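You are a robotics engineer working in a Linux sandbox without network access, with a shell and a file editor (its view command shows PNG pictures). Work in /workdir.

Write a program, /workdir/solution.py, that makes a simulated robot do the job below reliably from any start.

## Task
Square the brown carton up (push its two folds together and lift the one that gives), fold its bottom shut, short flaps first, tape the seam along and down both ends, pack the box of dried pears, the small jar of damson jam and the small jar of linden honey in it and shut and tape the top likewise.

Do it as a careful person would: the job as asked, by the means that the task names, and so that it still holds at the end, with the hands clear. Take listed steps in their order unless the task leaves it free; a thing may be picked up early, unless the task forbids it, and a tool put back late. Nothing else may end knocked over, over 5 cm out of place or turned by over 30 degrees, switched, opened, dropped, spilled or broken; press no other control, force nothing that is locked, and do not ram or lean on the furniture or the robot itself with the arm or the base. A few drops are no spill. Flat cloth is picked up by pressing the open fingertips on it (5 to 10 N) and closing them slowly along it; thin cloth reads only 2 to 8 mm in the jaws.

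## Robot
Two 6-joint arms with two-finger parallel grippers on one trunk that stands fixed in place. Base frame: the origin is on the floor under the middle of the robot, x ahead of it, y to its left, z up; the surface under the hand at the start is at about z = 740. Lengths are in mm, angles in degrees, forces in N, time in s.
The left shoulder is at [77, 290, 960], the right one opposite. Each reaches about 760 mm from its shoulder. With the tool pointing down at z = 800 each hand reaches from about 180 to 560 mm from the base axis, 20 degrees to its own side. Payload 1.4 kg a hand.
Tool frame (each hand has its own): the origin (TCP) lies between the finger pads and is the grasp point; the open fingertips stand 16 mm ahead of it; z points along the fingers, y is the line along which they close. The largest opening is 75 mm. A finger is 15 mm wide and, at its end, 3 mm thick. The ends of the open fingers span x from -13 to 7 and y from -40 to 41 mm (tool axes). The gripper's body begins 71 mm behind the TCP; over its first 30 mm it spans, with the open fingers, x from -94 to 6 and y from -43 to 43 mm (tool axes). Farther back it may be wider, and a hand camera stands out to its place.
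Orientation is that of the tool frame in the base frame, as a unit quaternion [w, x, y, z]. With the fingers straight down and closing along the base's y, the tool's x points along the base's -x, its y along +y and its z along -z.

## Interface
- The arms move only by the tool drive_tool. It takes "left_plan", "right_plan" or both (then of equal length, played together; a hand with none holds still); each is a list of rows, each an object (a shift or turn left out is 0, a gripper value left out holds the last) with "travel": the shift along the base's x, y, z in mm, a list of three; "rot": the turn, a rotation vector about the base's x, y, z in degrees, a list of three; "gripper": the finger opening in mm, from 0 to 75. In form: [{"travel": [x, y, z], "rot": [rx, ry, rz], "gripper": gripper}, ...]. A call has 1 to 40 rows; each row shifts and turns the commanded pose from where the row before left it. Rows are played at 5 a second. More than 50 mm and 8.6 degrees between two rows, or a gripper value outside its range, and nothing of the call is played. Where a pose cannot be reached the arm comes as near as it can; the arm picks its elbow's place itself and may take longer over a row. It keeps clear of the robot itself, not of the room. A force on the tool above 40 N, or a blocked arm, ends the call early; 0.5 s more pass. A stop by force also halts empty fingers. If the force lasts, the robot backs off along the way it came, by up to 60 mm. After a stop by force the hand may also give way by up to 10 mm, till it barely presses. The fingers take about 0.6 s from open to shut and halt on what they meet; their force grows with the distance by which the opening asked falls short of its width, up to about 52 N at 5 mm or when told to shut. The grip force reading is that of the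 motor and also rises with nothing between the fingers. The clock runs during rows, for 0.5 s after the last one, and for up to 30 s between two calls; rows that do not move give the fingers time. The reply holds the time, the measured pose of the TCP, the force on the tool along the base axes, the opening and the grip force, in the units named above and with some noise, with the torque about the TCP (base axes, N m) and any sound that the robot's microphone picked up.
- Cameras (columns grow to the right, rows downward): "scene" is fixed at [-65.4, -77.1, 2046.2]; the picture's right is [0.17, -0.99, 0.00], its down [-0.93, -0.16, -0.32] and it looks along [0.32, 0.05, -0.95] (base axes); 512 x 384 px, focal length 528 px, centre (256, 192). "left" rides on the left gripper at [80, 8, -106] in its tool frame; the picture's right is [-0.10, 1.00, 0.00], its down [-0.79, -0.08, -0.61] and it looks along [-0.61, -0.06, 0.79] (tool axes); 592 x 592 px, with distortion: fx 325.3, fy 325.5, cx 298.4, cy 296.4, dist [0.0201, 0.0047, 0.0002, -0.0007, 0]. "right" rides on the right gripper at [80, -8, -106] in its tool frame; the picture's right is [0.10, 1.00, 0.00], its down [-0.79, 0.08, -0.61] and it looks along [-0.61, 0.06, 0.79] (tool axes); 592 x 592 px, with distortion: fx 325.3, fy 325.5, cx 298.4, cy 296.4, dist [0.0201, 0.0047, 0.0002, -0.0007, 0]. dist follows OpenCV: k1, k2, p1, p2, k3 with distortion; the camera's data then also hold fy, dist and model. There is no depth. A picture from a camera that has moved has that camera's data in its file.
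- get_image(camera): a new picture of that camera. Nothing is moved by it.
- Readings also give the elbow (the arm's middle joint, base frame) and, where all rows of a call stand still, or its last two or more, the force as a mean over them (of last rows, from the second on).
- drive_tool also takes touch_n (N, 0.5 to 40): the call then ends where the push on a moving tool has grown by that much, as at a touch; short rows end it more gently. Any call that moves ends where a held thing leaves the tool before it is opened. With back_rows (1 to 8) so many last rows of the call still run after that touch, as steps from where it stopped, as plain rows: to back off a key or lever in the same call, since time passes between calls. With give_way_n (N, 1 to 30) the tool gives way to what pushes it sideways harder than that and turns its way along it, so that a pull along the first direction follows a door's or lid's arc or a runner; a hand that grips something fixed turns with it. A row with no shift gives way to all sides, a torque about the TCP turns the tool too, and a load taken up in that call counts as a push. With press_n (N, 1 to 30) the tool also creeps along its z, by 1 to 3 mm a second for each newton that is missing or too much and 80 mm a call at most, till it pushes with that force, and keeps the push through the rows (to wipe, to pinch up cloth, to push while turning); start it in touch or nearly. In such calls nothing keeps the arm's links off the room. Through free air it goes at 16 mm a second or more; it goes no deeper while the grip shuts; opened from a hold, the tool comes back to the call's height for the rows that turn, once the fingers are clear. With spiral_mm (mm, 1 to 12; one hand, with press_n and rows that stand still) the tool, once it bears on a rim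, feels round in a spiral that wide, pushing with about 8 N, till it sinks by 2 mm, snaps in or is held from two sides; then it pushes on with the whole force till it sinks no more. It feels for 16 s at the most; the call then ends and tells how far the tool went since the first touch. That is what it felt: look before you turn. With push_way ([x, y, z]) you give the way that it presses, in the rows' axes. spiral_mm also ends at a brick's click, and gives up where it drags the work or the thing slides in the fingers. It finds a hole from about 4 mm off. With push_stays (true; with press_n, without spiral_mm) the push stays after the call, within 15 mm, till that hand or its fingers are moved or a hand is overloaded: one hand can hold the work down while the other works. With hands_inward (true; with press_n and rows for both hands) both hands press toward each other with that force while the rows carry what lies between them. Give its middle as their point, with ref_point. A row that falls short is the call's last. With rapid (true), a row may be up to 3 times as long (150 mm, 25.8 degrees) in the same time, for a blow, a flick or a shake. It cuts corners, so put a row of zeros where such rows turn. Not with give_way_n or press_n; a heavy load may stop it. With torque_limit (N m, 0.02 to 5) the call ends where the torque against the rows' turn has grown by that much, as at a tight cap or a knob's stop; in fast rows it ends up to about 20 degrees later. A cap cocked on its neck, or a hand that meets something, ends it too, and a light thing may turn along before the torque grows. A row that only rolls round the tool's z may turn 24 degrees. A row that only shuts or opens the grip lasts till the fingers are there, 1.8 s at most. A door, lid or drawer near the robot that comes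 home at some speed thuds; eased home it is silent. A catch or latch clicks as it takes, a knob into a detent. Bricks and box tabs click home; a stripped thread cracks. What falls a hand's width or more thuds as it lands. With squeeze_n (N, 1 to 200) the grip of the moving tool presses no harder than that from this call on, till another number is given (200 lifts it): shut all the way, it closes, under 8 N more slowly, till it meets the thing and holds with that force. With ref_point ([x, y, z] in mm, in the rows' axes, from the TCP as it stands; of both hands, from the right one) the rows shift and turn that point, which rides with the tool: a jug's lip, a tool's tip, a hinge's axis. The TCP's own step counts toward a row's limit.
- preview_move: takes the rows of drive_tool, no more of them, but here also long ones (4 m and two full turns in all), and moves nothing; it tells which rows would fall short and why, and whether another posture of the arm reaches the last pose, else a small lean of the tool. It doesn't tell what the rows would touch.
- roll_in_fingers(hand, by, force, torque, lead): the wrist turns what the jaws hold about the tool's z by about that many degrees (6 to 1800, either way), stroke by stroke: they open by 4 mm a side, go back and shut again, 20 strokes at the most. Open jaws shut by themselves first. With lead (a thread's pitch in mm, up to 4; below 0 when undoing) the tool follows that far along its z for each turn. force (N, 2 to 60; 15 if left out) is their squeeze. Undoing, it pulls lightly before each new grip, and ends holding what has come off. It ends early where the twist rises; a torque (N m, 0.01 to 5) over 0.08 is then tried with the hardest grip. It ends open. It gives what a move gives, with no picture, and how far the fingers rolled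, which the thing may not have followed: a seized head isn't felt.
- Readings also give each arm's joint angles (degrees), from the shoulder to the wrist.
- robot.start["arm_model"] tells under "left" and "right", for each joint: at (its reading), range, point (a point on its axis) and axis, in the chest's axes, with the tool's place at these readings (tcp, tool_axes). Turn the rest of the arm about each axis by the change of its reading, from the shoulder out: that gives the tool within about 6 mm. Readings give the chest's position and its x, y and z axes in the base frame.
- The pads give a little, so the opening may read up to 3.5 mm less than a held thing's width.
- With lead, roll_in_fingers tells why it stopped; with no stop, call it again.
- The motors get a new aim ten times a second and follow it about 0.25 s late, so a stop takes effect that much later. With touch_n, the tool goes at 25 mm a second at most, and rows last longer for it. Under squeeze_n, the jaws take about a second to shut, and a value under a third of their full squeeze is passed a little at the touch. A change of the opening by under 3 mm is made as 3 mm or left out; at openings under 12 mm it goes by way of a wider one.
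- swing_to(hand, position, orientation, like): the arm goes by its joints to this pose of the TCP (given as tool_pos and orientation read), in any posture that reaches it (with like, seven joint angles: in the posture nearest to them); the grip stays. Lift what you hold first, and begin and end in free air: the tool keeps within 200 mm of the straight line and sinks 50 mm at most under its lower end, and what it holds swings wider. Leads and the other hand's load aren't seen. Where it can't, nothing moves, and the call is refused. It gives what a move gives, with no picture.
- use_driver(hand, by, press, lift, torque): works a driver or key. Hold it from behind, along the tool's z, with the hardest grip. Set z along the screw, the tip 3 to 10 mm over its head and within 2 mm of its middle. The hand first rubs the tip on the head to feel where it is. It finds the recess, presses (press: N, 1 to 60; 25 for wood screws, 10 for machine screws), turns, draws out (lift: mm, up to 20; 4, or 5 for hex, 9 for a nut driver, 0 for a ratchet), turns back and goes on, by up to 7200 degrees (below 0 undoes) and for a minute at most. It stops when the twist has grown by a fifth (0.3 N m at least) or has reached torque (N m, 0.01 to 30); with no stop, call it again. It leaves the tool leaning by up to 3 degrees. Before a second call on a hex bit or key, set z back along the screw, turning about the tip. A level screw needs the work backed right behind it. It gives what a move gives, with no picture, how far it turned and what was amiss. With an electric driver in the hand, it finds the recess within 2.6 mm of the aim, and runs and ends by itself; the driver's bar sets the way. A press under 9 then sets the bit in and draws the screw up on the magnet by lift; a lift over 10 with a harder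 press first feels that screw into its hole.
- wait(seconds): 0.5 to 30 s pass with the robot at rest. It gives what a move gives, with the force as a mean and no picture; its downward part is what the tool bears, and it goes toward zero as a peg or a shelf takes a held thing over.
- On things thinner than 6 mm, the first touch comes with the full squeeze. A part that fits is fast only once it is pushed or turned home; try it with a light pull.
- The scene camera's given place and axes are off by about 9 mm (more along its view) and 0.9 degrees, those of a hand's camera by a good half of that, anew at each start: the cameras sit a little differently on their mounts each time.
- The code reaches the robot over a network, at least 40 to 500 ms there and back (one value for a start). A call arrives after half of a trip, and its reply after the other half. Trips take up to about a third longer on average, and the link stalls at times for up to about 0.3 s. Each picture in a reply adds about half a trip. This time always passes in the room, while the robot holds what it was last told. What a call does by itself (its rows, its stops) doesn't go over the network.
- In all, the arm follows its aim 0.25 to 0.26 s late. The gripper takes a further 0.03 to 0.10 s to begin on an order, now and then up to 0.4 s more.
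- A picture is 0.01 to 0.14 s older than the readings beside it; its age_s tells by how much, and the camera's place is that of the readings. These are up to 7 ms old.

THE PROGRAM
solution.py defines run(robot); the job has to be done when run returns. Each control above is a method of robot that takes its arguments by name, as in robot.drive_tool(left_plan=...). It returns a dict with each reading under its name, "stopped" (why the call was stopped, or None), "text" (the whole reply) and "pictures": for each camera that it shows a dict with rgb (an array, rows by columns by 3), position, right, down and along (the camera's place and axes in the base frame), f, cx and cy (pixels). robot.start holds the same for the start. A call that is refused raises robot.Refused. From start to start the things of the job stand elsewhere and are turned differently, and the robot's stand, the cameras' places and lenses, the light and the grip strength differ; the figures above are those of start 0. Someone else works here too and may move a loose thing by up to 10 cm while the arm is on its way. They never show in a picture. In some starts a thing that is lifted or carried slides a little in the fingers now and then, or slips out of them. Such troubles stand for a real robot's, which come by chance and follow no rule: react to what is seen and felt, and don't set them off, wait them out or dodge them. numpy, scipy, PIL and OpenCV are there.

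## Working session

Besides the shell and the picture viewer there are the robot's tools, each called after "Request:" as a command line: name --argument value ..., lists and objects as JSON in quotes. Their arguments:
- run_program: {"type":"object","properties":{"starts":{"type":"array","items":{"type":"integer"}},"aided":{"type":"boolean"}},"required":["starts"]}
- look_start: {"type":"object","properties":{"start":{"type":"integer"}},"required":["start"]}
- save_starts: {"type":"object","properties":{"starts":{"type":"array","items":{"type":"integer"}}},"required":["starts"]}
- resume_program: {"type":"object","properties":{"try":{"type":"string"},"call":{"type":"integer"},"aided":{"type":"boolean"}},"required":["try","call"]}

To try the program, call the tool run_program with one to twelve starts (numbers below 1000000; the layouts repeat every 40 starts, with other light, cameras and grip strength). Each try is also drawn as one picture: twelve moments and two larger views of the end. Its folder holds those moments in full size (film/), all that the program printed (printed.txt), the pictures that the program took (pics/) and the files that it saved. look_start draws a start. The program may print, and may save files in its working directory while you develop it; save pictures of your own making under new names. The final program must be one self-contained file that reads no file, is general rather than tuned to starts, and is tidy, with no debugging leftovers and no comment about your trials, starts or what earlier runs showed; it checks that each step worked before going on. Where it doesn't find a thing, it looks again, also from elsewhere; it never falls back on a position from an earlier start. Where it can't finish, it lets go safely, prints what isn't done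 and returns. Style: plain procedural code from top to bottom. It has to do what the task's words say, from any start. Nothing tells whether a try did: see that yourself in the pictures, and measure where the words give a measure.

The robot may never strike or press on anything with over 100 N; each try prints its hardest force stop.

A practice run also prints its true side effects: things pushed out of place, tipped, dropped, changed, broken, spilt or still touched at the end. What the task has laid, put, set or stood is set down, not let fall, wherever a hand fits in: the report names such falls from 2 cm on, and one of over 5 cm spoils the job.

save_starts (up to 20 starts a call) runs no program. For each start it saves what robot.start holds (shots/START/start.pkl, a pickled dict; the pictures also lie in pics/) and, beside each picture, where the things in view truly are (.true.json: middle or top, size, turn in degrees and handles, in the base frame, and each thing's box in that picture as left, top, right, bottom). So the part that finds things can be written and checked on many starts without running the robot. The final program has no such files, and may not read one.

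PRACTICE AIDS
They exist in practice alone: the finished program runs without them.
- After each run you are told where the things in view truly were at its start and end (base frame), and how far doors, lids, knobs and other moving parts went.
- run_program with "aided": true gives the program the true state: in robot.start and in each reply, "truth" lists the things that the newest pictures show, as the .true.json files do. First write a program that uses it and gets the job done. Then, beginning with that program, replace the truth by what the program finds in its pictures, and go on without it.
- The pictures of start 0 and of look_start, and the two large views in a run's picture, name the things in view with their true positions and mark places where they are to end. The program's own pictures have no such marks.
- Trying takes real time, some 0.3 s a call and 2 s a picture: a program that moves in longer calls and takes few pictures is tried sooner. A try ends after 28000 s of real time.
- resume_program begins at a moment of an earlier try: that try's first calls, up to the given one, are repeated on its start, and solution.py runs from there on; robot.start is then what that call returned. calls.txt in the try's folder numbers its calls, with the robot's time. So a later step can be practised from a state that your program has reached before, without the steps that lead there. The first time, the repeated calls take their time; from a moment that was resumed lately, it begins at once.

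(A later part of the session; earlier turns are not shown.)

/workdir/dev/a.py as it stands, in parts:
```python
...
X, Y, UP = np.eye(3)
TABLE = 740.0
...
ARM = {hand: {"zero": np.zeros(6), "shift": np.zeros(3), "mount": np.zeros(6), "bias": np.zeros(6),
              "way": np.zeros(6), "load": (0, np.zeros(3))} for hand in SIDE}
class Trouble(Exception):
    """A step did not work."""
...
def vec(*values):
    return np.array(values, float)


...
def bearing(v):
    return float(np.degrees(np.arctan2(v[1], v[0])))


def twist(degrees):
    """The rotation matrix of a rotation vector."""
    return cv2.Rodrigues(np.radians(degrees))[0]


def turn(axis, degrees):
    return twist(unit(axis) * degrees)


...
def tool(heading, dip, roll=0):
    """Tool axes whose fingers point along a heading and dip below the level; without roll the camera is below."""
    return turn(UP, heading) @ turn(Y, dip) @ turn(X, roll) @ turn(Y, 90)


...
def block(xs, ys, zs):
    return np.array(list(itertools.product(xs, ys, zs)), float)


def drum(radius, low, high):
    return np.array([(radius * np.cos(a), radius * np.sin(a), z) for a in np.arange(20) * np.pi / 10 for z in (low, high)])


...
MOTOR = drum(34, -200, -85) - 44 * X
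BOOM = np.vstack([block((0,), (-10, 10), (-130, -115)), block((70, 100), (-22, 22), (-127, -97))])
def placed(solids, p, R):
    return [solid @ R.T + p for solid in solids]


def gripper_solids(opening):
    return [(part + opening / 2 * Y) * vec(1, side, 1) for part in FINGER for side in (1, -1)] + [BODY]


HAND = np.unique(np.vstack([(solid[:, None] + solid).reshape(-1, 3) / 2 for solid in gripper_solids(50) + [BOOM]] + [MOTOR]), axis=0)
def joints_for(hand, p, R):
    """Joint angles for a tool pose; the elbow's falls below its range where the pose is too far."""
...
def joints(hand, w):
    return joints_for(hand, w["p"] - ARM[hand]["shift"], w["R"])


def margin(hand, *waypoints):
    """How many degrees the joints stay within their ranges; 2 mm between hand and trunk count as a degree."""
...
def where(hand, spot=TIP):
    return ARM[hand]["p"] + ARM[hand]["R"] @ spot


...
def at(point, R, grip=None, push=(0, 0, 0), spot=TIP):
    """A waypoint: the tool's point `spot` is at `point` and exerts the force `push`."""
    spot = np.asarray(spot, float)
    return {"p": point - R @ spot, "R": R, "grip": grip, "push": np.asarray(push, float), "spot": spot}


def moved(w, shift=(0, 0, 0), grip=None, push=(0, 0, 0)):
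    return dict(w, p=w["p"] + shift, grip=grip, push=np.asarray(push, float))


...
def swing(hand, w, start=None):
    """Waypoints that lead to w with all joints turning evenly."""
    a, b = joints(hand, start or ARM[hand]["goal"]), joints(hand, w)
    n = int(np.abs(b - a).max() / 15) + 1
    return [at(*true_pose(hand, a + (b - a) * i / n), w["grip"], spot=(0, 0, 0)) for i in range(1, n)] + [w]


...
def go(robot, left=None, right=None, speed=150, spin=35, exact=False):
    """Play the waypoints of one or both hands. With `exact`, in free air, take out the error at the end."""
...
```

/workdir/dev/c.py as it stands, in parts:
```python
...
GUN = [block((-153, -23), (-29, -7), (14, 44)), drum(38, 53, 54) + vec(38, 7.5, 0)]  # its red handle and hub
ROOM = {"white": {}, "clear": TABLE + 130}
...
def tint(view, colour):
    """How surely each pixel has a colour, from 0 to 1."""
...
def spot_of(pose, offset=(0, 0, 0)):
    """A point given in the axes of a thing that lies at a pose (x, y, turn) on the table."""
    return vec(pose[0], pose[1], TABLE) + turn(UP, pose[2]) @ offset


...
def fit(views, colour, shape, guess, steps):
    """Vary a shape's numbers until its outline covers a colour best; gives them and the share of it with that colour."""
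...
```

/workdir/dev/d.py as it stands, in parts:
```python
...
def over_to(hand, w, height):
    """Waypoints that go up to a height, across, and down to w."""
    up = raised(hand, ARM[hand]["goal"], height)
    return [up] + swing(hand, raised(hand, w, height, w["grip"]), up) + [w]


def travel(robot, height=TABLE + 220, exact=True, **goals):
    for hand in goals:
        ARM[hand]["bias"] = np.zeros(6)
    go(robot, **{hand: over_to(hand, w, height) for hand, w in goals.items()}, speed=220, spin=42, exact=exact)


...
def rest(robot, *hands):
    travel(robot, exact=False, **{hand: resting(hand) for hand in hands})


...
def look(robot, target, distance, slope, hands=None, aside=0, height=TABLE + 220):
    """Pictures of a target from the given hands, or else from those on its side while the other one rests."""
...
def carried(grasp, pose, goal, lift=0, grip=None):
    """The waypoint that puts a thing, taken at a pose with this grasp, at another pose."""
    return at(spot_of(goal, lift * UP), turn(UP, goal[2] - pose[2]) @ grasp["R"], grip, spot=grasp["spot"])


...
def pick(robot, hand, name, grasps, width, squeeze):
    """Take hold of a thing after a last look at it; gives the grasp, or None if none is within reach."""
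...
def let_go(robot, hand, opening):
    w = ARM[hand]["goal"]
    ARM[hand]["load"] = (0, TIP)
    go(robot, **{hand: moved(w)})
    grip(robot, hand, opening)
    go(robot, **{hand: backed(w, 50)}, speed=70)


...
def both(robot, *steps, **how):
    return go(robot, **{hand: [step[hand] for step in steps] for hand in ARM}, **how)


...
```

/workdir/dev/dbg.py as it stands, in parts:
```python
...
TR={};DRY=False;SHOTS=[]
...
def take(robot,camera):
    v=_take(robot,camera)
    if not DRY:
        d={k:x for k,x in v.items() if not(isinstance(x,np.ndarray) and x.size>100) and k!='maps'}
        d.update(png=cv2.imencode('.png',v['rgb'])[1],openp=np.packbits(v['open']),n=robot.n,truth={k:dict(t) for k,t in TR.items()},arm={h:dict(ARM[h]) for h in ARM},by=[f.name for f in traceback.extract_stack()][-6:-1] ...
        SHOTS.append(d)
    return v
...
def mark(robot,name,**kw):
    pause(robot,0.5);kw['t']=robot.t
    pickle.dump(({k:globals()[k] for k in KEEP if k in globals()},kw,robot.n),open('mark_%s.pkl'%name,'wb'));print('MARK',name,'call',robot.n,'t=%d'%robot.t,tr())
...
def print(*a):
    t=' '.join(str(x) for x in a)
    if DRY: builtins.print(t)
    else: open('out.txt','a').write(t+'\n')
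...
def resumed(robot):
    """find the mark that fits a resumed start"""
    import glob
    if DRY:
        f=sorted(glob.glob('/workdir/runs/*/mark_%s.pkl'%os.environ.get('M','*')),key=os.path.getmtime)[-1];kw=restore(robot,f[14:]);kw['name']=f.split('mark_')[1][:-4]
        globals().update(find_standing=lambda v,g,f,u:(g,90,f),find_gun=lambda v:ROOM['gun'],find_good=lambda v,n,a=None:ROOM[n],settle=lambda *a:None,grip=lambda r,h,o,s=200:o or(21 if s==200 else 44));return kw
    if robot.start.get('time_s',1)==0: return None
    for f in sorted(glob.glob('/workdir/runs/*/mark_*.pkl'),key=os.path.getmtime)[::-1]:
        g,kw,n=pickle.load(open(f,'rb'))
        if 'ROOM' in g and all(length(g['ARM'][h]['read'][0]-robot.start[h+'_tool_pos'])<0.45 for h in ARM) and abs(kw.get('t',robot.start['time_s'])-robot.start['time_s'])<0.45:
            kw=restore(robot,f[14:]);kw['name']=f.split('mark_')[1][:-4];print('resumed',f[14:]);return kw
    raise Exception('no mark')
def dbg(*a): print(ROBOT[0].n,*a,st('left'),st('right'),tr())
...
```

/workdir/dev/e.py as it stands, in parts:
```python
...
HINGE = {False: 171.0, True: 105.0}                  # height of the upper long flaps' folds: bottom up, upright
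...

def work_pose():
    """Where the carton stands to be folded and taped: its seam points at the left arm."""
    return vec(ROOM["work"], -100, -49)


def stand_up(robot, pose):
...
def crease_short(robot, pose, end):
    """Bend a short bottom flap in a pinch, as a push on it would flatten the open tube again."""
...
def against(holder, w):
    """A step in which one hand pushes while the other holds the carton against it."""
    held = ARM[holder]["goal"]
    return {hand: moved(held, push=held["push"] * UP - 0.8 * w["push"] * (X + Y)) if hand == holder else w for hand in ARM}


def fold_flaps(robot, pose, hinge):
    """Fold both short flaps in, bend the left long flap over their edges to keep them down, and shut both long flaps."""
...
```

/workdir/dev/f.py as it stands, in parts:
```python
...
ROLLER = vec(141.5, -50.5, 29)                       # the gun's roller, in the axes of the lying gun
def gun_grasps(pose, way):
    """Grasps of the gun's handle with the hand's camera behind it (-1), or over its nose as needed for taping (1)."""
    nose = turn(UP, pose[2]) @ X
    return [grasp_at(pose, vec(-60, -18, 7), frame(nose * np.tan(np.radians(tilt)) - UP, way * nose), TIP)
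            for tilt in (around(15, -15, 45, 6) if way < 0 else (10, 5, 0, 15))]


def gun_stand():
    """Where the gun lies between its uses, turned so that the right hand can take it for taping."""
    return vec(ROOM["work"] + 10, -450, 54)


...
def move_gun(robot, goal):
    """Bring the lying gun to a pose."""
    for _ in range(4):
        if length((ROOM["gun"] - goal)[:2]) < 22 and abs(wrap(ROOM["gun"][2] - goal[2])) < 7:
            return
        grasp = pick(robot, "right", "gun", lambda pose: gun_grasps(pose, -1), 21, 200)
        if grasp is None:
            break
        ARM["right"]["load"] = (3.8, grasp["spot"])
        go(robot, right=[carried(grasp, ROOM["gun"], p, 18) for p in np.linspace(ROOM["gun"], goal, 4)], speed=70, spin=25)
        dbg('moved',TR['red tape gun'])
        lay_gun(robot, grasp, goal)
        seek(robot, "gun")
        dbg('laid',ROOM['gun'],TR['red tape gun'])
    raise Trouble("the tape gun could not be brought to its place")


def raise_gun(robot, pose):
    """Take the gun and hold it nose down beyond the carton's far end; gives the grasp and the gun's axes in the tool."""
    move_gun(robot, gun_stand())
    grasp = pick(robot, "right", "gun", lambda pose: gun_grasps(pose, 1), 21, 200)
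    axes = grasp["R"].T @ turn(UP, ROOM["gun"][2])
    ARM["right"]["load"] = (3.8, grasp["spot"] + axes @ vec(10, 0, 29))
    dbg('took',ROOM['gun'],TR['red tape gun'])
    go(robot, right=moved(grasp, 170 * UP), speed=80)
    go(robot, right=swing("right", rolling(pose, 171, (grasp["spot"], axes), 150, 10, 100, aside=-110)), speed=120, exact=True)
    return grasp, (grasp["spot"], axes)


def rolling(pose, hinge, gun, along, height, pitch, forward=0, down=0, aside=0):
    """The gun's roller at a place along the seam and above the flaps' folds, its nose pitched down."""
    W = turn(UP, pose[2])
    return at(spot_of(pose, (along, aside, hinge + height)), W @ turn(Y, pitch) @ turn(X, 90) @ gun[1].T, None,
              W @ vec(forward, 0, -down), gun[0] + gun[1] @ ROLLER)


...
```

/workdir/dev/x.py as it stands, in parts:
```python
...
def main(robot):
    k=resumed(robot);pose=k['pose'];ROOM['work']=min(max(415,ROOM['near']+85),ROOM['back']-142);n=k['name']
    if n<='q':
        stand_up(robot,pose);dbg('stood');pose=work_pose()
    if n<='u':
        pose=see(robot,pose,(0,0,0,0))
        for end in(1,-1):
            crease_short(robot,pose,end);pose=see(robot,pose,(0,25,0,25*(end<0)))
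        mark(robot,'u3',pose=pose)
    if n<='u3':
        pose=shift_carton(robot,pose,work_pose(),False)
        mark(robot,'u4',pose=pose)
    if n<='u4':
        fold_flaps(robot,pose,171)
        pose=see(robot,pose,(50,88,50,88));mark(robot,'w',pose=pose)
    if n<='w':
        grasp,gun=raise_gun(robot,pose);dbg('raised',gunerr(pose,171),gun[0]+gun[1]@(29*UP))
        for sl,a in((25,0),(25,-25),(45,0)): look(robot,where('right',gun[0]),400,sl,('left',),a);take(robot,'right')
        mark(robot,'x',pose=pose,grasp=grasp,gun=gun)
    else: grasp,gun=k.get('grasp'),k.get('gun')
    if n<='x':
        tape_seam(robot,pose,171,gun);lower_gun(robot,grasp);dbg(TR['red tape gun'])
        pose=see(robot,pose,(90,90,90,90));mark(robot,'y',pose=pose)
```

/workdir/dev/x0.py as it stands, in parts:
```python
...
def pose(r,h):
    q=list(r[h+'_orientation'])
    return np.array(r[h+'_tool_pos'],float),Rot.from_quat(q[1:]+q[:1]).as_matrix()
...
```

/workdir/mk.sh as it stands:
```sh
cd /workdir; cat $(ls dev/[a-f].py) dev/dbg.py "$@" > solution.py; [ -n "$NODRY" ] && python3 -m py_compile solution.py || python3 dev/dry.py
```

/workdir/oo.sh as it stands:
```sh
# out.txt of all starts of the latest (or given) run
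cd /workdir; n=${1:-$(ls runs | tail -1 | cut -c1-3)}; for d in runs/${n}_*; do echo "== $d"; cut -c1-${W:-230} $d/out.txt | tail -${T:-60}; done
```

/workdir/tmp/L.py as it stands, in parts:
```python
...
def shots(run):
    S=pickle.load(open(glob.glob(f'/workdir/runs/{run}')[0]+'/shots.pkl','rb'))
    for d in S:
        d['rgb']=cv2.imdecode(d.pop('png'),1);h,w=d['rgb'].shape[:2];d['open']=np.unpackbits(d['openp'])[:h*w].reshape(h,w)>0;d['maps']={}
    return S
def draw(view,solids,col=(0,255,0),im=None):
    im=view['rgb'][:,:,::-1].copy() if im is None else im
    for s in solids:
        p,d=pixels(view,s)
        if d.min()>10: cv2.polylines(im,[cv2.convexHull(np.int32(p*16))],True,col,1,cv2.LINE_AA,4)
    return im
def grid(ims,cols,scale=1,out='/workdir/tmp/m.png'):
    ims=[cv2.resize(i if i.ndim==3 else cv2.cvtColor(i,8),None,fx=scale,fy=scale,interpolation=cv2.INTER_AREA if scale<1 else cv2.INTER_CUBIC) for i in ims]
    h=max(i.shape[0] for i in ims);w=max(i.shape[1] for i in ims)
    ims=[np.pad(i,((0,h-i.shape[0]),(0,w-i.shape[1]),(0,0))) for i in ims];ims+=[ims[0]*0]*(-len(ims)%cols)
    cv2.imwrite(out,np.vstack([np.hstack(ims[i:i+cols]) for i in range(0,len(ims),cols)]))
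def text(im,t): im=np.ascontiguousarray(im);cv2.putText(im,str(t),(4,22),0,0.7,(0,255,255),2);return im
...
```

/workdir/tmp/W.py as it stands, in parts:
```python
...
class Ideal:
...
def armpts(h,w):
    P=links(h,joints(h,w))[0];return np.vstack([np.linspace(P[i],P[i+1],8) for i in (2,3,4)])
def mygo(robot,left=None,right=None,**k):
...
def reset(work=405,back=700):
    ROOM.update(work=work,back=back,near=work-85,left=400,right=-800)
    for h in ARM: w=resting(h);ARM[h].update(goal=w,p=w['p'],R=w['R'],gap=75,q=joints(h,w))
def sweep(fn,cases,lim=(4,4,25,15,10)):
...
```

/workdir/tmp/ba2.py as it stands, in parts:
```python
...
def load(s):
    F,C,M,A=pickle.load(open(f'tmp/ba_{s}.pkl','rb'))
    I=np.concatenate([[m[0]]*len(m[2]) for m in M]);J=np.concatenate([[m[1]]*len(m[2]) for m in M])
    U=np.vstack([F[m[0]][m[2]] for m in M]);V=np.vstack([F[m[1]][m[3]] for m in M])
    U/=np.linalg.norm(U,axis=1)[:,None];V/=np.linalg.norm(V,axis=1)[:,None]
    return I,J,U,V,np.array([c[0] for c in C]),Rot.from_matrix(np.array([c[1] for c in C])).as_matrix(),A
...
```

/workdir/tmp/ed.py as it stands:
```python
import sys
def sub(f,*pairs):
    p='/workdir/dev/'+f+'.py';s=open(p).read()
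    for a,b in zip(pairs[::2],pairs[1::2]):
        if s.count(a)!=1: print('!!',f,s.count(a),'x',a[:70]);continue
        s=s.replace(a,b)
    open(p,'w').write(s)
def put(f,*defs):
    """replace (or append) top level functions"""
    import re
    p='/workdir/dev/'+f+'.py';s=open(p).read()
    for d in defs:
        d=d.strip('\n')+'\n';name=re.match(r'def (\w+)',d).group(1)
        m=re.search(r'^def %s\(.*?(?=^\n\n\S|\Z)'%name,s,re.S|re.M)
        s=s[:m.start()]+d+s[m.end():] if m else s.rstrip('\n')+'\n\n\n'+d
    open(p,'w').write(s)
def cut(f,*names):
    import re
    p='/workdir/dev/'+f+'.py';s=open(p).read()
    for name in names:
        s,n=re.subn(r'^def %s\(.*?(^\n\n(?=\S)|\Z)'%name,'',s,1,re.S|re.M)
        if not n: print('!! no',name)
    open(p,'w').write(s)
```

Request:
resume_program --try "066_start4" --call 338 --aided true

```text
start 4: the program ran to its end; ended at 749 s after 35 calls; force stops 0; side effects: none; picture: runs/068_start4/film.png
truly, at the start (base frame, mm): brown carton middle [523.0, -143.0, 742.0], turned -105.0 degrees; box of dried pears middle [673.0, 13.0, 770.0], turned -91.0 degrees; brown carton inside top [480.0, -131.0, 813.0], turned -105.0 degrees; small jar of damson jam middle [579.0, 44.0, 776.0], turned 55.0 degrees; small jar of linden honey middle [430.0, 24.0, 776.0], turned -134.0 degrees; brown carton back bottom flap middle [404.0, -256.0, 751.0], turned to 0.0 degrees (shut 90.0, open 0.0); brown carton front bottom flap middle [440.0, -121.0, 742.0], turned to 0.0 degrees (shut 90.0, open 0.0); brown carton left bottom flap middle [451.0, -93.0, 748.0], turned to 0.0 degrees (shut 90.0, open 0.0); brown carton right bottom flap middle [400.0, -286.0, 744.0], turned to -0.0 degrees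 (shut 90.0, open 0.0); brown carton back wall middle [487.0, -278.0, 751.0], turned to 178.0 degrees (shut 90.0, open 0.0); brown carton left wall middle [531.0, -114.0, 748.0], turned to 2.0 degrees (shut 90.0, open 0.0); folded green t-shirt middle [527.0, 640.0, 771.0], turned -89.0 degrees; brown carton back top flap middle [571.0, -300.0, 751.0], turned to 0.0 degrees (shut 90.0, open 0.0); brown carton left top flap middle [611.0, -135.0, 748.0], turned to 0.0 degrees (shut 90.0, open 0.0); brown carton front top flap middle [607.0, -165.0, 742.0], turned to 0.0 degrees (shut 90.0, open 0.0); folded blue t-shirt middle [530.0, 645.0, 750.0], turned -91.0 degrees
truly, at the end (base frame, mm): brown carton middle [344.0, -82.0, 861.0], turned -45.0 degrees; box of dried pears middle [469.0, 293.0, 770.0], turned -101.0 degrees; brown carton inside top [395.0, -31.0, 906.0], turned -45.0 degrees; small jar of damson jam middle [377.0, 249.0, 776.0], turned 72.0 degrees; red tape gun middle [438.0, -456.0, 769.0], turned 54.0 degrees; brown carton right top flap middle [469.0, -105.0, 779.0], turned to -0.0 degrees (shut 90.0, open 0.0); brown carton front top flap middle [344.0, -82.0, 775.0], turned to 0.0 degrees (shut 90.0, open 0.0); brown carton right bottom flap middle [445.0, -79.0, 908.0], turned to 90.0 degrees (shut 90.0, open 0.0); brown carton front bottom flap middle [370.0, -56.0, 912.0], turned to 90.3 degrees (shut 90.0, open 0.0); brown carton back top flap middle [450.0, 16.0, 775.0], turned to 0.5 degrees (shut 90.0, open 0.0); brown carton back bottom flap middle [425.0, -9.0, 912.0], turned to 90.3 degrees (shut 90.0, open 0.0); brown carton back wall middle [450.0, 16.0, 861.0], turned to 92.5 degrees (shut 90.0, open 0.0); brown carton left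 wall middle [325.0, 39.0, 861.0], turned to 87.5 degrees (shut 90.0, open 0.0); brown carton left bottom flap middle [349.0, 13.0, 908.0], turned to 90.0 degrees (shut 90.0, open 0.0); brown carton left top flap middle [325.0, 39.0, 779.0], turned to 1.2 degrees (shut 90.0, open 0.0); carton leaflet middle [832.0, -159.0, 873.0], turned -93.0 degrees
truly, parts that move: brown carton back bottom flap turns from 90 (shut) to 0 (open) degrees: 0 at the start, 0 to 90.3 on the way, 90.3 at the end; brown carton front bottom flap turns from 90 (shut) to 0 (open) degrees: 0 at the start, 0 to 90.3 on the way, 90.3 at the end; brown carton left bottom flap turns from 90 (shut) to 0 (open) degrees: 0 at the start, 0 to 90 on the way, 90 at the end; brown carton right bottom flap turns from 90 (shut) to 0 (open) degrees: -0 at the start, -0 to 90 on the way, 90 at the end; brown carton back wall turns from 90 (shut) to 0 (open) degrees: 178 at the start, 92.5 to 178 on the way, 92.5 at the end; brown carton left wall turns from 90 (shut) to 0 (open) degrees: 2 at the start, 2 to 87.5 on the way, 87.5 at the end; brown carton back top flap turns from 90 (shut) to 0 (open) degrees: 0 at the start, 0 to 0.5 on the way, 0.5 at the end; brown carton left top flap turns from 90 (shut) to 0 (open) degrees: 0 at the start, 0 to 1.2 on the way, 1.2 at the end
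```

```bash
cd /workdir; W=160 ./oo.sh
```

```text
== runs/068_start4
resumed 066_start4/mark_y.pkl
38 0 0 | 4 -1 [ 1.7 23.5] | 6 -1 [ 3.5 23.2] | 8 0 [ 5.7 20.5] | 10 0 [ 7.5 20.3]
43 0 0 | 4 -2 [ 1.2 26. ] | 6 -2 [ 3.7 25.6] | 8 -1 [ 5.5 25.1] | 10 -1 [ 7.6 25.3]
47 0 0 | 4 -2 [ 2.5 27.7] | 6 -1 [ 3.8 28.1] | 8 -1 [ 6.2 27.5] | 10 -1 [ 7.9 27.5]
-25 0 0 | 4 0 [ 4.9 11.7] | 6 0 [ 6.5 13.4] | 8 0 [ 9.4 12.5] | 10 0 [11.9 14. ]
run line 1408 main line 1449 go line 279 Trouble('the right hand cannot reach [ 428. -275.  779.]')
END call 373 t=748 cpu=0
```

```bash
cd /workdir/tmp; python3 - <<'E'
from L import *
for n,name,rep,A in pickle.load(open('../runs/068_start4/log.pkl','rb')):
    if n in(341,342,343,344,347,348,349,357,358,359,365,366,367):
        h='right';a=A[h];ARM.update(A);lead=joints_for(h,*a['aim'])-a['motors']
        print(n,where(h),a['goal']['push'],'F',a['force'],'T',vec(*rep[h+'_wrist_torque'])*10,'q',a['motors'].round(),'lead',lead,'err',a['q']-joints(h,a['goal']))
E
```

```text
341 [ 418.4 -277.7  777.9] [0. 0. 0.] F [-2.6 -0.3 -0.2] T [-0.6 -0.6  0.1] q [  1.  32. 107.  33.  86.  -1.] lead [ 0.6  1.1 -2.1  1.8 -1.   1.3] err [-0.2 -0.   0.6 -0.6  0.4 -0.4]
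342 [ 420.8 -276.8  780.1] [0. 0. 0.] F [-3.6 -0.4  1.2] T [0.3 0.8 0.5] q [  1.  32. 106.  34.  86.  -0.] lead [  1.3 -12.5  34.7 -51.8   1.6   1.4] err [ -0.6  11.4 -34.9  51.3  -0.8  -0.3]
343 [ 407.3 -275.7  756.8] [  0.   0. -10.] F [ 2.6 -0.8 -1.8] T [-0.7 -0.4  0.7] q [  2.  22. 140. -14.  86.  -0.] lead [ 0.8  8.9  2.8 -3.7  0.9  1.1] err [-0.2 -5.5 -1.4 11.  -0.3  0. ]
344 [ 419.1 -276.   745. ] [  0.   0. -10.] F [-7.1 -1.7 21.7] T [-0.6 -0.7  0.6] q [  2.  26. 141. -22.  87.  -0.] lead [0.7 4.6 1.6 4.6 0.5 1.3] err [-0.1 -1.4 -0.4  2.3  0.  -0.2]
347 [ 420.  -277.3  745.5] [  0.  -8. -10.] F [-6.3  3.5 23.2] T [ 1.1 -0.9  1. ] q [  1.  26. 142. -22.  87.  -0.] lead [-1.1  4.6  1.5  5.3  8.9 -0.6] err [-0.2 -1.4 -0.3  1.9  0.3 -0.2]
348 [ 420.  -276.7  745.6] [  0. -10. -10.] F [-6.9  5.7 20.5] T [ 1.3 -0.6  1.4] q [  1.  26. 142. -22.  88.  -0.] lead [-1.6  4.6  1.5  5.6 11.1 -1.2] err [-0.2 -1.4 -0.2  1.7  0.2 -0.2]
349 [ 419.7 -276.5  745.4] [0. 0. 0.] F [-6.3  7.5 20.3] T [-0.3 -0.2  0.4] q [  1.  26. 142. -23.  88.  -0.] lead [ 0.9 -6.  -2.4  6.2 -0.5  1.4] err [-0.1  4.6  0.4 -4.9  0.2 -0.2]
357 [ 420.1 -276.8  745.9] [0. 0. 0.] F [-9.9  7.6 25.3] T [ 0.1 -0.3 -0.1] q [  2.  27. 147. -34.  88.  -0.] lead [ 0.9 -6.5 -1.7  6.9 -0.6  1.2] err [-0.1  5.2  0.3 -5.7  0.3 -0.1]
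358 [ 422.6 -274.8  766.5] [0. 0. 0.] F [-0.8 -0.2 -2.2] T [0.1 0.  0.3] q [  2.  21. 146. -29.  87.   0.] lead [ 0.5  2.1  3.7 -9.   0.5  0.5] err [ 0.1 -1.1 -4.   8.7  0.2  0.2]
359 [ 414.9 -274.7  759.6] [  0.   0. -10.] F [-0.5 -0.8  1.4] T [-0.8 -0.9 -0.8] q [  2.  23. 149. -35.  87.   0.] lead [ 0.5 10.6  1.  -0.4  0.4  0.5] err [ 0.1 -7.2 -0.5  9.7  0.1  0.2]
365 [ 419.5 -276.5  746. ] [0. 0. 0.] F [-13.8   7.9  27.5] T [ 0.2 -0.9  0. ] q [  2.  28. 150. -43.  88.  -0.] lead [ 0.8 -7.  -0.8  7.3 -0.7  0.9] err [-0.   5.7  0.3 -6.1  0.4 -0. ]
366 [ 419.9 -274.8  765.1] [0. 0. 0.] F [ 0.  -0.5 -3.3] T [-0.6 -0.5 -0.4] q [  2.  23. 150. -38.  88.   0.] lead [  -1.7   52.2 -109.2  125.    -3.7   -1. ] err [   1.2  -51.1  107.2 -128.4    2.6    0.6]
367 [ 451.5 -271.8  751.4] [  0.   0. -10.] F [-5.8  0.3  0.7] T [-0.7 -1.1  0.5] q [ 1. 73. 43. 84. 84. -0.] lead [-0.3  6.9 -0.2 -4.8 -0.5 -0.6] err [ 0.2 -3.2 -0.5 -4.3 -0.3  0.3]
```

```bash
cd /workdir/tmp; cat > t27.py <<'E'
from W import *
res=[]
cases=[(w,dy,da,h) for w in(380,440) for dy in(-15,15) for da in(-5,5) for h in(171,105)]
pre=[];HC=np.vstack(gripper_solids(0)+[BOOM,MOTOR])
for w,dy,da,h in cases:
    reset(w,w+165);p=work_pose()+(0,dy,da);ROOM['gun']=gun_stand();g=gun_grasps(ROOM['gun'],1)[0];gun=(g['spot'],g['R'].T@turn(UP,ROOM['gun'][2]))
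    ws=[rolling(p,h,gun,*s) for s in((30,14,90),(10,14,65),(-30,14,52),(-70,14,40),(-110,12,28),(-116,-54,28))]
    H=np.vstack([HAND@x['R'].T+x['p'] for x in ws]+[(gun[0]+block((-153,-100),(-29,-7),(14,44))@gun[1].T)@x['R'].T+x['p'] for x in ws]);pre.append((p,h,cKDTree(H)))
for s0 in(-30,10):
  for hd in(20,30,40,50,60):
    for dip in(48,55,62):
        for roll in(-60,-30,0,30,60,90):
            m=[]
            for p,h,H in pre:
                x=at(spot_of(p,(s0,58,h+9)),tool(p[2]-hd,dip,roll));c=HC@x['R'].T+x['p'];a=armpts('left',x)
                m.append((margin('left',x),((c-spot_of(p))@turn(UP,p[2]))[:,1].min()-29,H.query(c)[0].min(),H.query(a)[0].min()-45))
            res.append((s0,hd,dip,roll,*np.min(m,0).round()))
for r in sorted(res,key=lambda r:-min(r[4]*1.5,r[5],r[6],r[7]))[:12]: print(np.array(r))
E
python3 t27.py
```

```text
[-30.  30.  48. -60.  24.  -6.  60.  -9.]
[-30.  30.  48. -30.  25.  14.  74. -13.]
[-30.  40.  48. -60.   2.  18.  70. -17.]
[ 10.  30.  48. -60.  -7.  -6.  77. -17.]
[-30.  20.  48. -30.  36.   4.  65. -19.]
[-30.  20.  48.   0.  40. -18.  44. -19.]
[-30.  40.  48.   0.  21. -16.  47. -19.]
[-30.  20.  55. -30.  22.   2.  54. -21.]
[-30.  30.  48.   0.  32. -18.  49. -22.]
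[-30.  50.  48.  60. -13. -22.  53. -13.]
[-30.  60.  48.  30.  -3. -13.  57. -22.]
[-30.  50.  48.  30.  18. -23.  58. -19.]
```

```bash
cd /workdir
cd tmp; python3 - <<'E'
from ed import *
put('c','''
def find_held_gun(view, gun):
    """The foot and the axes of the gun in the right hand's axes, from a guess of them; None if it is not there."""
    arm = ARM["right"]

    def held(x):
        R = twist(vec(0, *x[3:]))
        return x[:3] + R @ gun[0], R @ gun[1]

    x, share = fit([view], "red", lambda x: placed(placed(GUN, *held(x)), arm["p"], arm["R"]), np.zeros(5), (4, 1, 4, 3, 1))
    return held(x) if share > 0.8 else None
''')
E
cat > t29.py <<'E'
from L import *
k=pickle.load(open('../runs/066_start4/mark_x.pkl','rb'));ROOM.update(k[0]['ROOM']);gun=k[1]['gun'];S=shots('066*');ims=[]
for i in(4,6,8):
    v=S[i];ARM.update(v['arm']);a=ARM['right'];t0=time.time();g=find_held_gun(v,gun);t=v['truth']['red tape gun']
    f=lambda g,p:g[0]+g[1]@p;tt=lambda p:a['R'].T@(vec(*p)-a['p'])
    if g is None: print('none');g=gun
    print('centre',f(gun,29*UP),f(g,29*UP),tt(t['centre']),'handle',f(g,vec(-93,-18,29)),tt(t['handles'][0]),'roller',f(gun,ROLLER),f(g,ROLLER),round(time.time()-t0,1))
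ims=[draw(v,placed(placed(GUN+[drum(55,4,53)+vec(38,7.5,0)],*g),a['p'],a['R'])),np.uint8(tint(v,'red')*200+v['open']*55),np.uint8(tint(v,'tape')*255)]
grid(ims,3,0.8)
E
python3 t29.py
```

```text
centre [ 62.9 -18.    4.8] [ 62.4 -20.7   5.5] [ 60.5 -17.3  -0.6] handle [-28.9  -1.5 -10.7] [-30.8  -0.3 -20.9] roller [202.3  32.5  29.3] [202.4  28.   30.1] 0.1
centre [ 62.9 -18.    4.8] [ 62.5 -20.8   3.6] [ 61.  -17.2  -1. ] handle [-29.2  -2.2 -11.1] [-31.6  -0.7 -20.8] roller [202.3  32.5  29.3] [202.6  28.8  26. ] 0.1
centre [ 62.9 -18.    4.8] [ 62.7 -20.4   4.4] [ 61.  -16.8  -0.4] handle [-28.9  -1.5 -10.6] [-30.3   0.3 -20.7] roller [202.3  32.5  29.3] [202.8  28.6  27.2] 0.1
```

View /workdir/tmp/m.png

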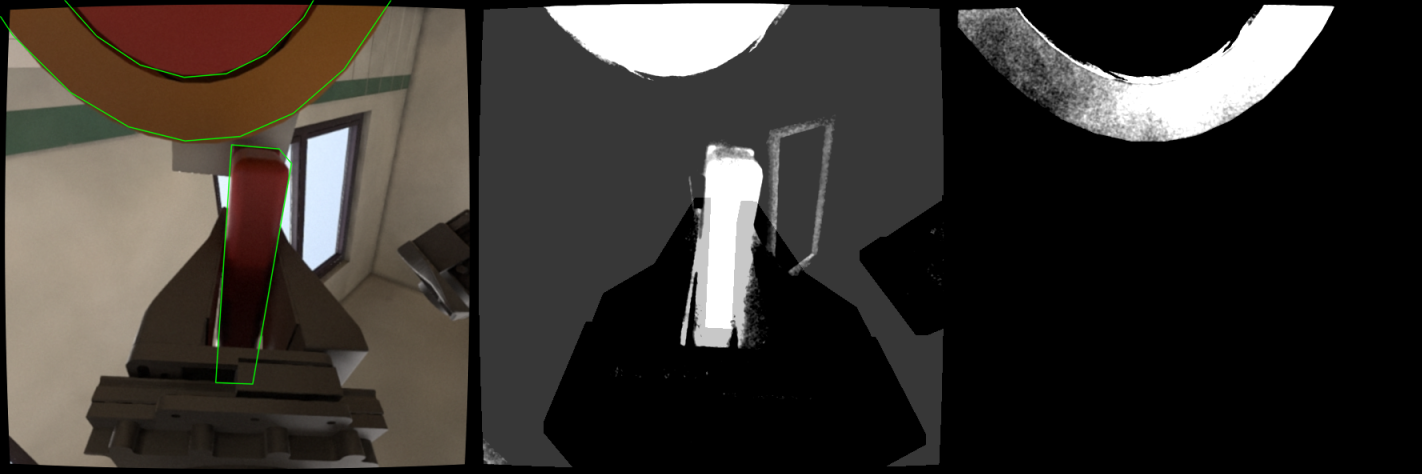

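```bash
cd /workdir/tmp; python3 - <<'E'
from ed import *
put('e','''
def work_pose():
    """Where the carton stands to be folded and taped: its seam points at the left shoulder."""
    return vec(ROOM["work"], -100, bearing((ROOM["work"] - 45, -400)))
''')
put('f','''
def check_gun(robot):
    """See how the gun sits in the fingers."""
    seen = find_held_gun(take(robot, "right"), ROOM["held"])
    if seen is None or ARM["right"]["gap"] < 15:
        raise Trouble("the tape gun slipped from the fingers")
    ROOM["held"] = seen
    ARM["right"]["load"] = (3.8, seen[0] + seen[1] @ vec(10, 0, 29))
    dbg('gun',seen[0]+seen[1]@ROLLER,gunerr())
''','''
def raise_gun(robot, pose):
    """Take the gun and hold it nose down beside the carton's far end."""
    move_gun(robot, gun_stand())
    grasp = pick(robot, "right", "gun", lambda pose: gun_grasps(pose, 1), 21, 200)
    if grasp is None:
        raise Trouble("the tape gun is out of reach")
    ROOM["held"] = (grasp["spot"], grasp["R"].T @ turn(UP, ROOM["gun"][2]))
    check_gun(robot)
    go(robot, right=moved(grasp, 150 * UP), speed=80)
    go(robot, right=swing("right", rolling(pose, 171, 150, 10, 100, aside=-110)), speed=120)
    check_gun(robot)
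''','''
def rolling(pose, hinge, along, height, pitch, forward=0, down=0, aside=0):
    """The gun's roller at a place along the seam and above the flaps' folds, its nose pitched down."""
    W, (foot, axes) = turn(UP, pose[2]), ROOM["held"]
    return at(spot_of(pose, (along, aside, hinge + height)), W @ turn(Y, pitch) @ turn(X, 90) @ axes.T, None,
              W @ vec(forward, 0, -down), foot + axes @ ROLLER)
''','''
def tape_seam(robot, pose, hinge):
    """With the left hand holding the flaps shut, roll the tape up the far end, along the seam and down the near end."""
    def on_flaps(height, opening=None, down=0):
        return at(spot_of(pose, (-35, 0, hinge + height)), tool(pose[2], 54), opening, -down * UP)

    def on_edge(height, down=0):
        return at(spot_of(pose, (-25, 56, hinge + height)), tool(pose[2] - 33, 45, -30), 0, -down * UP)

    def roll(*steps):
        for step in steps:
            both(robot, against("left", rolling(pose, hinge, *step)), speed=40, spin=20);dbg('r',gunerr(pose,hinge))

    last = 32 if hinge == HINGE[True] else 22
    travel(robot, TABLE + hinge + 80, left=on_flaps(62, 66))
    go(robot, left=[on_flaps(36, 66), on_flaps(20, 60, 6), on_flaps(8, 55, 10), on_flaps(8, 55, 16)], speed=40)
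    dbg('held')
    go(robot, right=[rolling(pose, hinge, *step) for step in ((150, -30, 104), (132, -44, 108))], speed=80, exact=True)
    roll((116, -44, 108, -2), (116, -44, 108, -5), (116, -8, 108, -5), (119, -8, 108))
    roll((122, 12, 106), (108, 24, 102), (94, 24, 98), (92, 16, 98, 0, 2), (92, 16, 98, 0, 5), (28, 16, 98, -1, 5))
    go(robot, left=[on_flaps(8), on_flaps(30), on_edge(32), on_edge(9, 3), on_edge(9, 18)], speed=60)
    check_gun(robot)
    roll((20, 16, 40, -1, 5), (-30, 16, last, -1, 5), (-90, 16, last, -1, 5), (-92, 20, last))
    roll((-108, 24, last), (-124, 10, last), (-124, -9, last), (-116, -9, last, 2), (-116, -9, last, 5), (-116, -44, last, 5, 1), (-122, -44, last))
    go(robot, right=[rolling(pose, hinge, *step) for step in ((-135, -38, last), (-145, 10, 22, 0, 0, -25), (-130, 45, 22, 0, 0, -70))], speed=60)
    check_gun(robot)
    go(robot, left=[on_edge(9), on_edge(70)], speed=60)
    go(robot, right=[rolling(pose, hinge, *step) for step in ((-30, 50, 50, 0, 0, -90), (90, 45, 90, 0, 0, -110))]
       + [rolling(pose, 171, 150, 10, 100, aside=-110)], speed=120)
''','''
def holding_gun(pose, lift):
    """The waypoint at which the held gun lies level above a pose."""
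    return at(spot_of(pose, lift * UP), turn(UP, pose[2]) @ ROOM["held"][1].T, spot=ROOM["held"][0])
''','''
def lay_gun(robot, goal):
    go(robot, right=holding_gun(goal, 16), speed=70, exact=True)
    go(robot, right=holding_gun(goal, -1), speed=25)
    let_go(robot, "right", 55)
    ROOM["gun"] = goal
''','''
def lower_gun(robot):
    go(robot, right=swing("right", holding_gun(gun_stand(), 150)), speed=120)
    lay_gun(robot, gun_stand())
''')
sub('f','''        ARM["right"]["load"] = (3.8, grasp["spot"])
        go(robot, right=[carried(grasp, ROOM["gun"], p, 18) for''','''        ARM["right"]["load"], ROOM["held"] = (3.8, grasp["spot"]), (grasp["spot"], grasp["R"].T @ turn(UP, ROOM["gun"][2]))
        go(robot, right=[holding_gun(p, 18) for''','''        dbg('moved',TR['red tape gun'])
        lay_gun(robot, grasp, goal)''','        lay_gun(robot, goal)',"        dbg('laid',ROOM['gun'],TR['red tape gun'])\n","")
put('dbg','''
def gunerr(pose=None,hinge=0):
    t=TR['red tape gun'];a=ARM['right']
    if pose is not None: return turn(UP,-pose[2])@(where('right',a['goal']['spot'])-spot_of(pose,hinge*UP))
    if t.get('old'): return '-'
    c,h=(a['R'].T@(vec(*p)-a['p']) for p in(t['centre'],t['handles'][0]));return (c+(c-h)*141.5/93)[::2]
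''')
sub('dbg',"settle=lambda *a:None,","settle=lambda *a:None,check_gun=lambda r:None,")
sub('x','''        grasp,gun=raise_gun(robot,pose);dbg('raised',gunerr(pose,171),gun[0]+gun[1]@(29*UP))
        for sl,a in((25,0),(25,-25),(45,0)): look(robot,where('right',gun[0]),400,sl,('left',),a);take(robot,'right')
        mark(robot,'x',pose=pose,grasp=grasp,gun=gun)
    else: grasp,gun=k.get('grasp'),k.get('gun')
''','''        raise_gun(robot,pose);mark(robot,'x',pose=pose)
    if 'gun' in k: ROOM['held']=k['gun']
''','tape_seam(robot,pose,171,gun);lower_gun(robot,grasp)','tape_seam(robot,pose,171);lower_gun(robot)')
E
cat > t26.py <<'E'
from W import *
import L
L.gunerr=L.check_gun=lambda *a:0
def f(work,dx,dy,da,h):
    reset(work,work+142);p=work_pose()+(dx,dy,da);r=Ideal()
    for e in(1,-1): crease_short(r,p,e)
    fold_flaps(r,p,h);rest(r,*ARM)
    ROOM['gun']=gun_stand();g=gun_grasps(ROOM['gun'],1)[0];ROOM['held']=(g['spot'],g['R'].T@turn(UP,ROOM['gun'][2]))
    mygo(r,right=over_to('right',g,870));mygo(r,right=moved(g,150*UP));mygo(r,right=swing('right',rolling(p,171,150,10,100,aside=-110)))
    tape_seam(r,p,h);lower_gun(r)
sweep(f,[(w,dx,dy,da,h) for w,dx in((385,-12),(428,15)) for dy in(-15,15) for da in(-5,5) for h in(171,105)])
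E
python3 t26.py | grep '('; cd ..; M=x ./mk.sh dev/x.py
```

```text
fold_flaps:135 [  4  16 201 200  66] L(385, -12, -15, 5, 105)
fold_flaps:147 [  7   2 113 162  56] R(428, 15, -15, 5, 171)
fold_flaps:151 [  1  18  48  48 183] L(385, -12, -15, 5, 105)
fold_flaps:152 [  1  20  54  72 161] L(385, -12, -15, 5, 105)
roll:72 [24 -7 69  8 77] R(385, -12, -15, -5, 105) arm(428, 15, 15, -5, 171)
tape_seam:85 [ 29  -7 106  43 135] R(385, -12, -15, -5, 105)
dry left [  7.  18.  46.  23.  42. -19.] [ 45.  38. 100.  78.  87.  95.] t=86
dry right [-45. -38.  71. -52.  22. -71.] [ 95.  51. 134.  81. 150.  84.] t=86
```

Request:
resume_program --try "066_start4" --call 298 --aided true

```text
start 4: the program ran to its end; ended at 696 s after 44 calls; force stops 0; side effects: none; picture: runs/069_start4/film.png
truly, at the start (base frame, mm): brown carton middle [523.0, -143.0, 742.0], turned -105.0 degrees; box of dried pears middle [673.0, 13.0, 770.0], turned -91.0 degrees; brown carton inside top [480.0, -131.0, 813.0], turned -105.0 degrees; small jar of damson jam middle [579.0, 44.0, 776.0], turned 55.0 degrees; small jar of linden honey middle [430.0, 24.0, 776.0], turned -134.0 degrees; brown carton back bottom flap middle [404.0, -256.0, 751.0], turned to 0.0 degrees (shut 90.0, open 0.0); brown carton front bottom flap middle [440.0, -121.0, 742.0], turned to 0.0 degrees (shut 90.0, open 0.0); brown carton left bottom flap middle [451.0, -93.0, 748.0], turned to 0.0 degrees (shut 90.0, open 0.0); brown carton right bottom flap middle [400.0, -286.0, 744.0], turned to -0.0 degrees (shut 90.0, open 0.0); brown carton back wall middle [487.0, -278.0, 751.0], turned to 178.0 degrees (shut 90.0, open 0.0); brown carton left wall middle [531.0, -114.0,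 748.0], turned to 2.0 degrees (shut 90.0, open 0.0); folded green t-shirt middle [527.0, 640.0, 771.0], turned -89.0 degrees; brown carton back top flap middle [571.0, -300.0, 751.0], turned to 0.0 degrees (shut 90.0, open 0.0); brown carton left top flap middle [611.0, -135.0, 748.0], turned to 0.0 degrees (shut 90.0, open 0.0); brown carton front top flap middle [607.0, -165.0, 742.0], turned to 0.0 degrees (shut 90.0, open 0.0); folded blue t-shirt middle [530.0, 645.0, 750.0], turned -91.0 degrees
truly, at the end (base frame, mm): brown carton middle [371.0, -114.0, 861.0], turned -51.0 degrees; box of dried pears middle [469.0, 293.0, 770.0], turned -101.0 degrees; brown carton inside top [426.0, -69.0, 906.0], turned -51.0 degrees; small jar of damson jam middle [377.0, 249.0, 776.0], turned 72.0 degrees; brown carton front bottom flap middle [398.0, -91.0, 912.0], turned to 90.3 degrees (shut 90.0, open 0.0); brown carton left bottom flap middle [386.0, -21.0, 908.0], turned to 89.9 degrees (shut 90.0, open 0.0); brown carton left wall middle [364.0, 8.0, 861.0], turned to 87.2 degrees (shut 90.0, open 0.0); brown carton back bottom flap middle [459.0, -51.0, 912.0], turned to 89.8 degrees (shut 90.0, open 0.0); brown carton right bottom flap middle [472.0, -121.0, 908.0], turned to 89.9 degrees (shut 90.0, open 0.0); brown carton back wall middle [486.0, -28.0, 861.0], turned to 92.8 degrees (shut 90.0, open 0.0); brown carton right wall middle [493.0, -150.0, 861.0], turned to 87.2 degrees (shut 90.0, open 0.0); brown carton left top flap middle [365.0, 7.0, 779.0], turned to 1.2 degrees (shut 90.0, open 0.0); brown carton front top flap middle [372.0, -113.0, 775.0], turned to 1.7 degrees (shut 90.0, open 0.0); brown carton back top flap middle [486.0, -28.0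, 775.0], turned to 0.3 degrees (shut 90.0, open 0.0)
truly, parts that move: brown carton back bottom flap turns from 90 (shut) to 0 (open) degrees: 0 at the start, 0 to 89.8 on the way, 89.8 at the end; brown carton front bottom flap turns from 90 (shut) to 0 (open) degrees: 0 at the start, 0 to 90.3 on the way, 90.3 at the end; brown carton left bottom flap turns from 90 (shut) to 0 (open) degrees: 0 at the start, 0 to 90 on the way, 89.9 at the end; brown carton right bottom flap turns from 90 (shut) to 0 (open) degrees: -0 at the start, -0 to 90 on the way, 89.9 at the end; brown carton back wall turns from 90 (shut) to 0 (open) degrees: 178 at the start, 92.7 to 178 on the way, 92.8 at the end; brown carton left wall turns from 90 (shut) to 0 (open) degrees: 2 at the start, 2 to 87.3 on the way, 87.2 at the end; brown carton back top flap turns from 90 (shut) to 0 (open) degrees: 0 at the start, -0.2 to 0.7 on the way, 0.3 at the end; brown carton left top flap turns from 90 (shut) to 0 (open) degrees: 0 at the start, 0 to 1.3 on the way, 1.2 at the end
```

```bash
cd /workdir; W=135 ./oo.sh; cd tmp; python3 - <<'E'
from L import *
S=shots('069*')
grid([text(s['rgb'][:,:,::-1],s['n']) for i,s in enumerate(S)],4,0.62)
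E
```

```text
== runs/069_start4
resumed 066_start4/mark_x.pkl
300 held L e0,2,-1 F0,-1,16 g54 R e-3,3,0 F2,-1,-2 g22 C[371, -113, 861] y-51 t90 Kb87 fb90 lb90 rb90 lw87
302 r [117.5  -1.8 -43.4] L e0,1,-1 F-1,2,17 g55 R e0,-2,1 F5,-4,-4 g22 C[371, -113, 861] y-51 t90 Kb87 fb90 lb90 rb90 lw87
   ! 303 heard: rip
303 r [117.8  -1.6 -44.6] L e0,1,-1 F-3,3,17 g55 R e0,-2,-1 F7,-6,-3 g22 C[371, -113, 861] y-51 t90 Kb87 fb90 lb90 rb90 lw87
   ! 304 heard: rip
304 r [116.9  -0.9 -12.6] L e1,1,0 F-3,4,18 g55 R e0,-1,-5 F3,-4,-6 g22 C[371, -113, 861] y-51 t90 Kb87 fb90 lb90 rb90 lw87
305 r [116.3  -0.2  -7.6] L e0,2,-1 F1,0,17 g55 R e-2,2,0 F-5,1,-5 g22 C[371, -113, 861] y-51 t90 Kb87 fb90 lb90 rb90 lw87
306 r [124.3   0.7  14.2] L e0,2,-1 F1,0,17 g55 R e2,-1,2 F0,-1,-6 g22 C[371, -113, 861] y-51 t90 Kb87 fb90 lb90 rb90 lw87
307 r [107.8  -0.6  24.4] L e0,1,-1 F1,-1,16 g55 R e-1,0,0 F4,-1,-3 g22 C[371, -113, 861] y-51 t90 Kb87 fb90 lb90 rb90 lw87
308 r [95.2 -0.  25. ] L e0,1,-1 F1,0,16 g55 R e1,-1,1 F4,0,-2 g22 C[371, -113, 861] y-51 t90 Kb87 fb90 lb90 rb90 lw87
309 r [92.3 -5.  13.8] L e0,1,-1 F1,0,16 g55 R e-4,-3,-2 F2,-2,-1 g22 C[371, -113, 861] y-51 t90 Kb88 fb90 lb90 rb90 lw87
   ! 310 heard: rip
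310 r [92.4 -4.7 12.2] L e0,1,-1 F1,0,15 g55 R e-3,-3,-4 F3,0,2 g22 C[370, -114, 861] y-51 t90 Kb89 fb90 lb90 rb90 lw87
   ! 311 heard: rip, rip
311 r [22.7 -3.4 13.2] L e0,1,-1 F-1,2,16 g55 R e-6,2,-3 F4,0,2 g22 C[370, -114, 861] y-51 t90 Kb89 fb90 lb90 rb90 lw87
313 gun [202.4  25.9  28.3] [201.8  27. ] L e-5,4,-2 F1,1,20 g0 R e-9,3,-3 F4,-1,2 g22 C[370, -114, 861] y-51 t90 Kb89 fb90 lb90 rb90 l
   ! 314 heard: rip
314 r [ 6.  10.7 21.3] L e-5,3,-2 F-2,0,19 g0 R e-1,18,5 F-1,0,4 g22 C[370, -114, 861] y-51 t90 Kb89 fb90 lb90 rb90 lw87
   ! 315 heard: rip, rip
315 r [-28.8   0.8  21.9] L e-5,3,-2 F0,1,18 g0 R e1,0,6 F0,-4,2 g22 C[370, -114, 861] y-51 t90 Kb89 fb90 lb90 rb90 lw87
   ! 316 heard: rip, rip
316 r [-90.3   0.8  24. ] L e-5,3,-2 F-2,1,18 g0 R e0,1,8 F1,-4,2 g22 C[370, -114, 861] y-51 t90 Kb89 fb90 lb90 rb90 lw87
317 r [-90.6  -0.6  23.6] L e-5,4,-2 F-1,1,19 g0 R e0,-1,4 F1,-1,-6 g22 C[370, -114, 861] y-51 t90 Kb89 fb90 lb90 rb90 lw87
318 r [-108.3   -0.8   24.4] L e-5,3,-2 F-1,1,20 g0 R e-1,0,0 F1,-4,-5 g22 C[370, -114, 861] y-51 t90 Kb89 fb90 lb90 rb90 lw87
319 r [-123.9   -1.2    8.5] L e-5,3,-2 F0,0,19 g0 R e-1,-1,-1 F0,-4,-4 g22 C[370, -114, 861] y-51 t90 Kb89 fb90 lb90 rb90 lw87
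320 r [-123.    -3.3   -9.8] L e-5,3,-2 F-1,1,20 g0 R e-2,-3,-1 F0,0,-3 g22 C[370, -114, 861] y-51 t90 Kb89 fb90 lb90 rb90 lw87
321 r [-116.4   -2.8  -11.3] L e-6,4,-2 F0,0,19 g0 R e-2,-2,-2 F-1,6,-5 g22 C[370, -114, 861] y-51 t90 Kb89 fb90 lb90 rb90 lw87
   ! 322 heard: rip
322 r [-116.6   -0.8  -12.1] L e-6,5,-4 F0,-2,18 g0 R e-1,0,-3 F-4,7,-5 g22 C[370, -114, 861] y-51 t90 Kb89 fb90 lb90 rb90 lw87
   ! 323 heard: rip
323 r [-116.9    1.   -46.5] L e-6,5,-4 F1,-2,19 g0 R e0,1,-3 F-3,3,-2 g22 C[371, -114, 861] y-51 t90 Kb89 fb90 lb90 rb90 lw87
324 r [-120.9   -2.   -44.9] L e-6,3,-3 F-3,2,18 g0 R e-1,-2,-1 F0,-3,-3 g22 C[371, -114, 861] y-51 t90 Kb89 fb90 lb90 rb90 lw87
   ! 325 the right forearm leant on something, up to 8 N
326 gun [201.8  26.8  33.5] [208.5  22.1] L e-5,3,-2 F-3,3,19 g0 R e5,-6,-4 F2,3,-5 g22 C[371, -114, 861] y-51 t90 Kb89 fb90 lb89 rb89 
   ! 327 the right forearm leant on something, up to 6 N
   ! 328 the right forearm leant on something, up to 7 N | heard: snap
337 {'name': 'red tape gun', 'centre': [444.0, -460.0, 769.0], 'size': [307.0, 125.0, 58.0], 'yaw': 53.0, 'tilt': 0, 'foot_top_z': [740
seen [431.2 -69.9 -49.3] 86 [84.2 93.  88.7 99.2] true [428.5 -71.  -51. ] 87.79009856162929 [90.3 89.9 89.8 89.9] False
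MARK y call 342 t=696 C[371, -114, 861] y-51 t90 Kb89 fb90 lb89 rb89 lw87
END call 342 t=696 cpu=2
```

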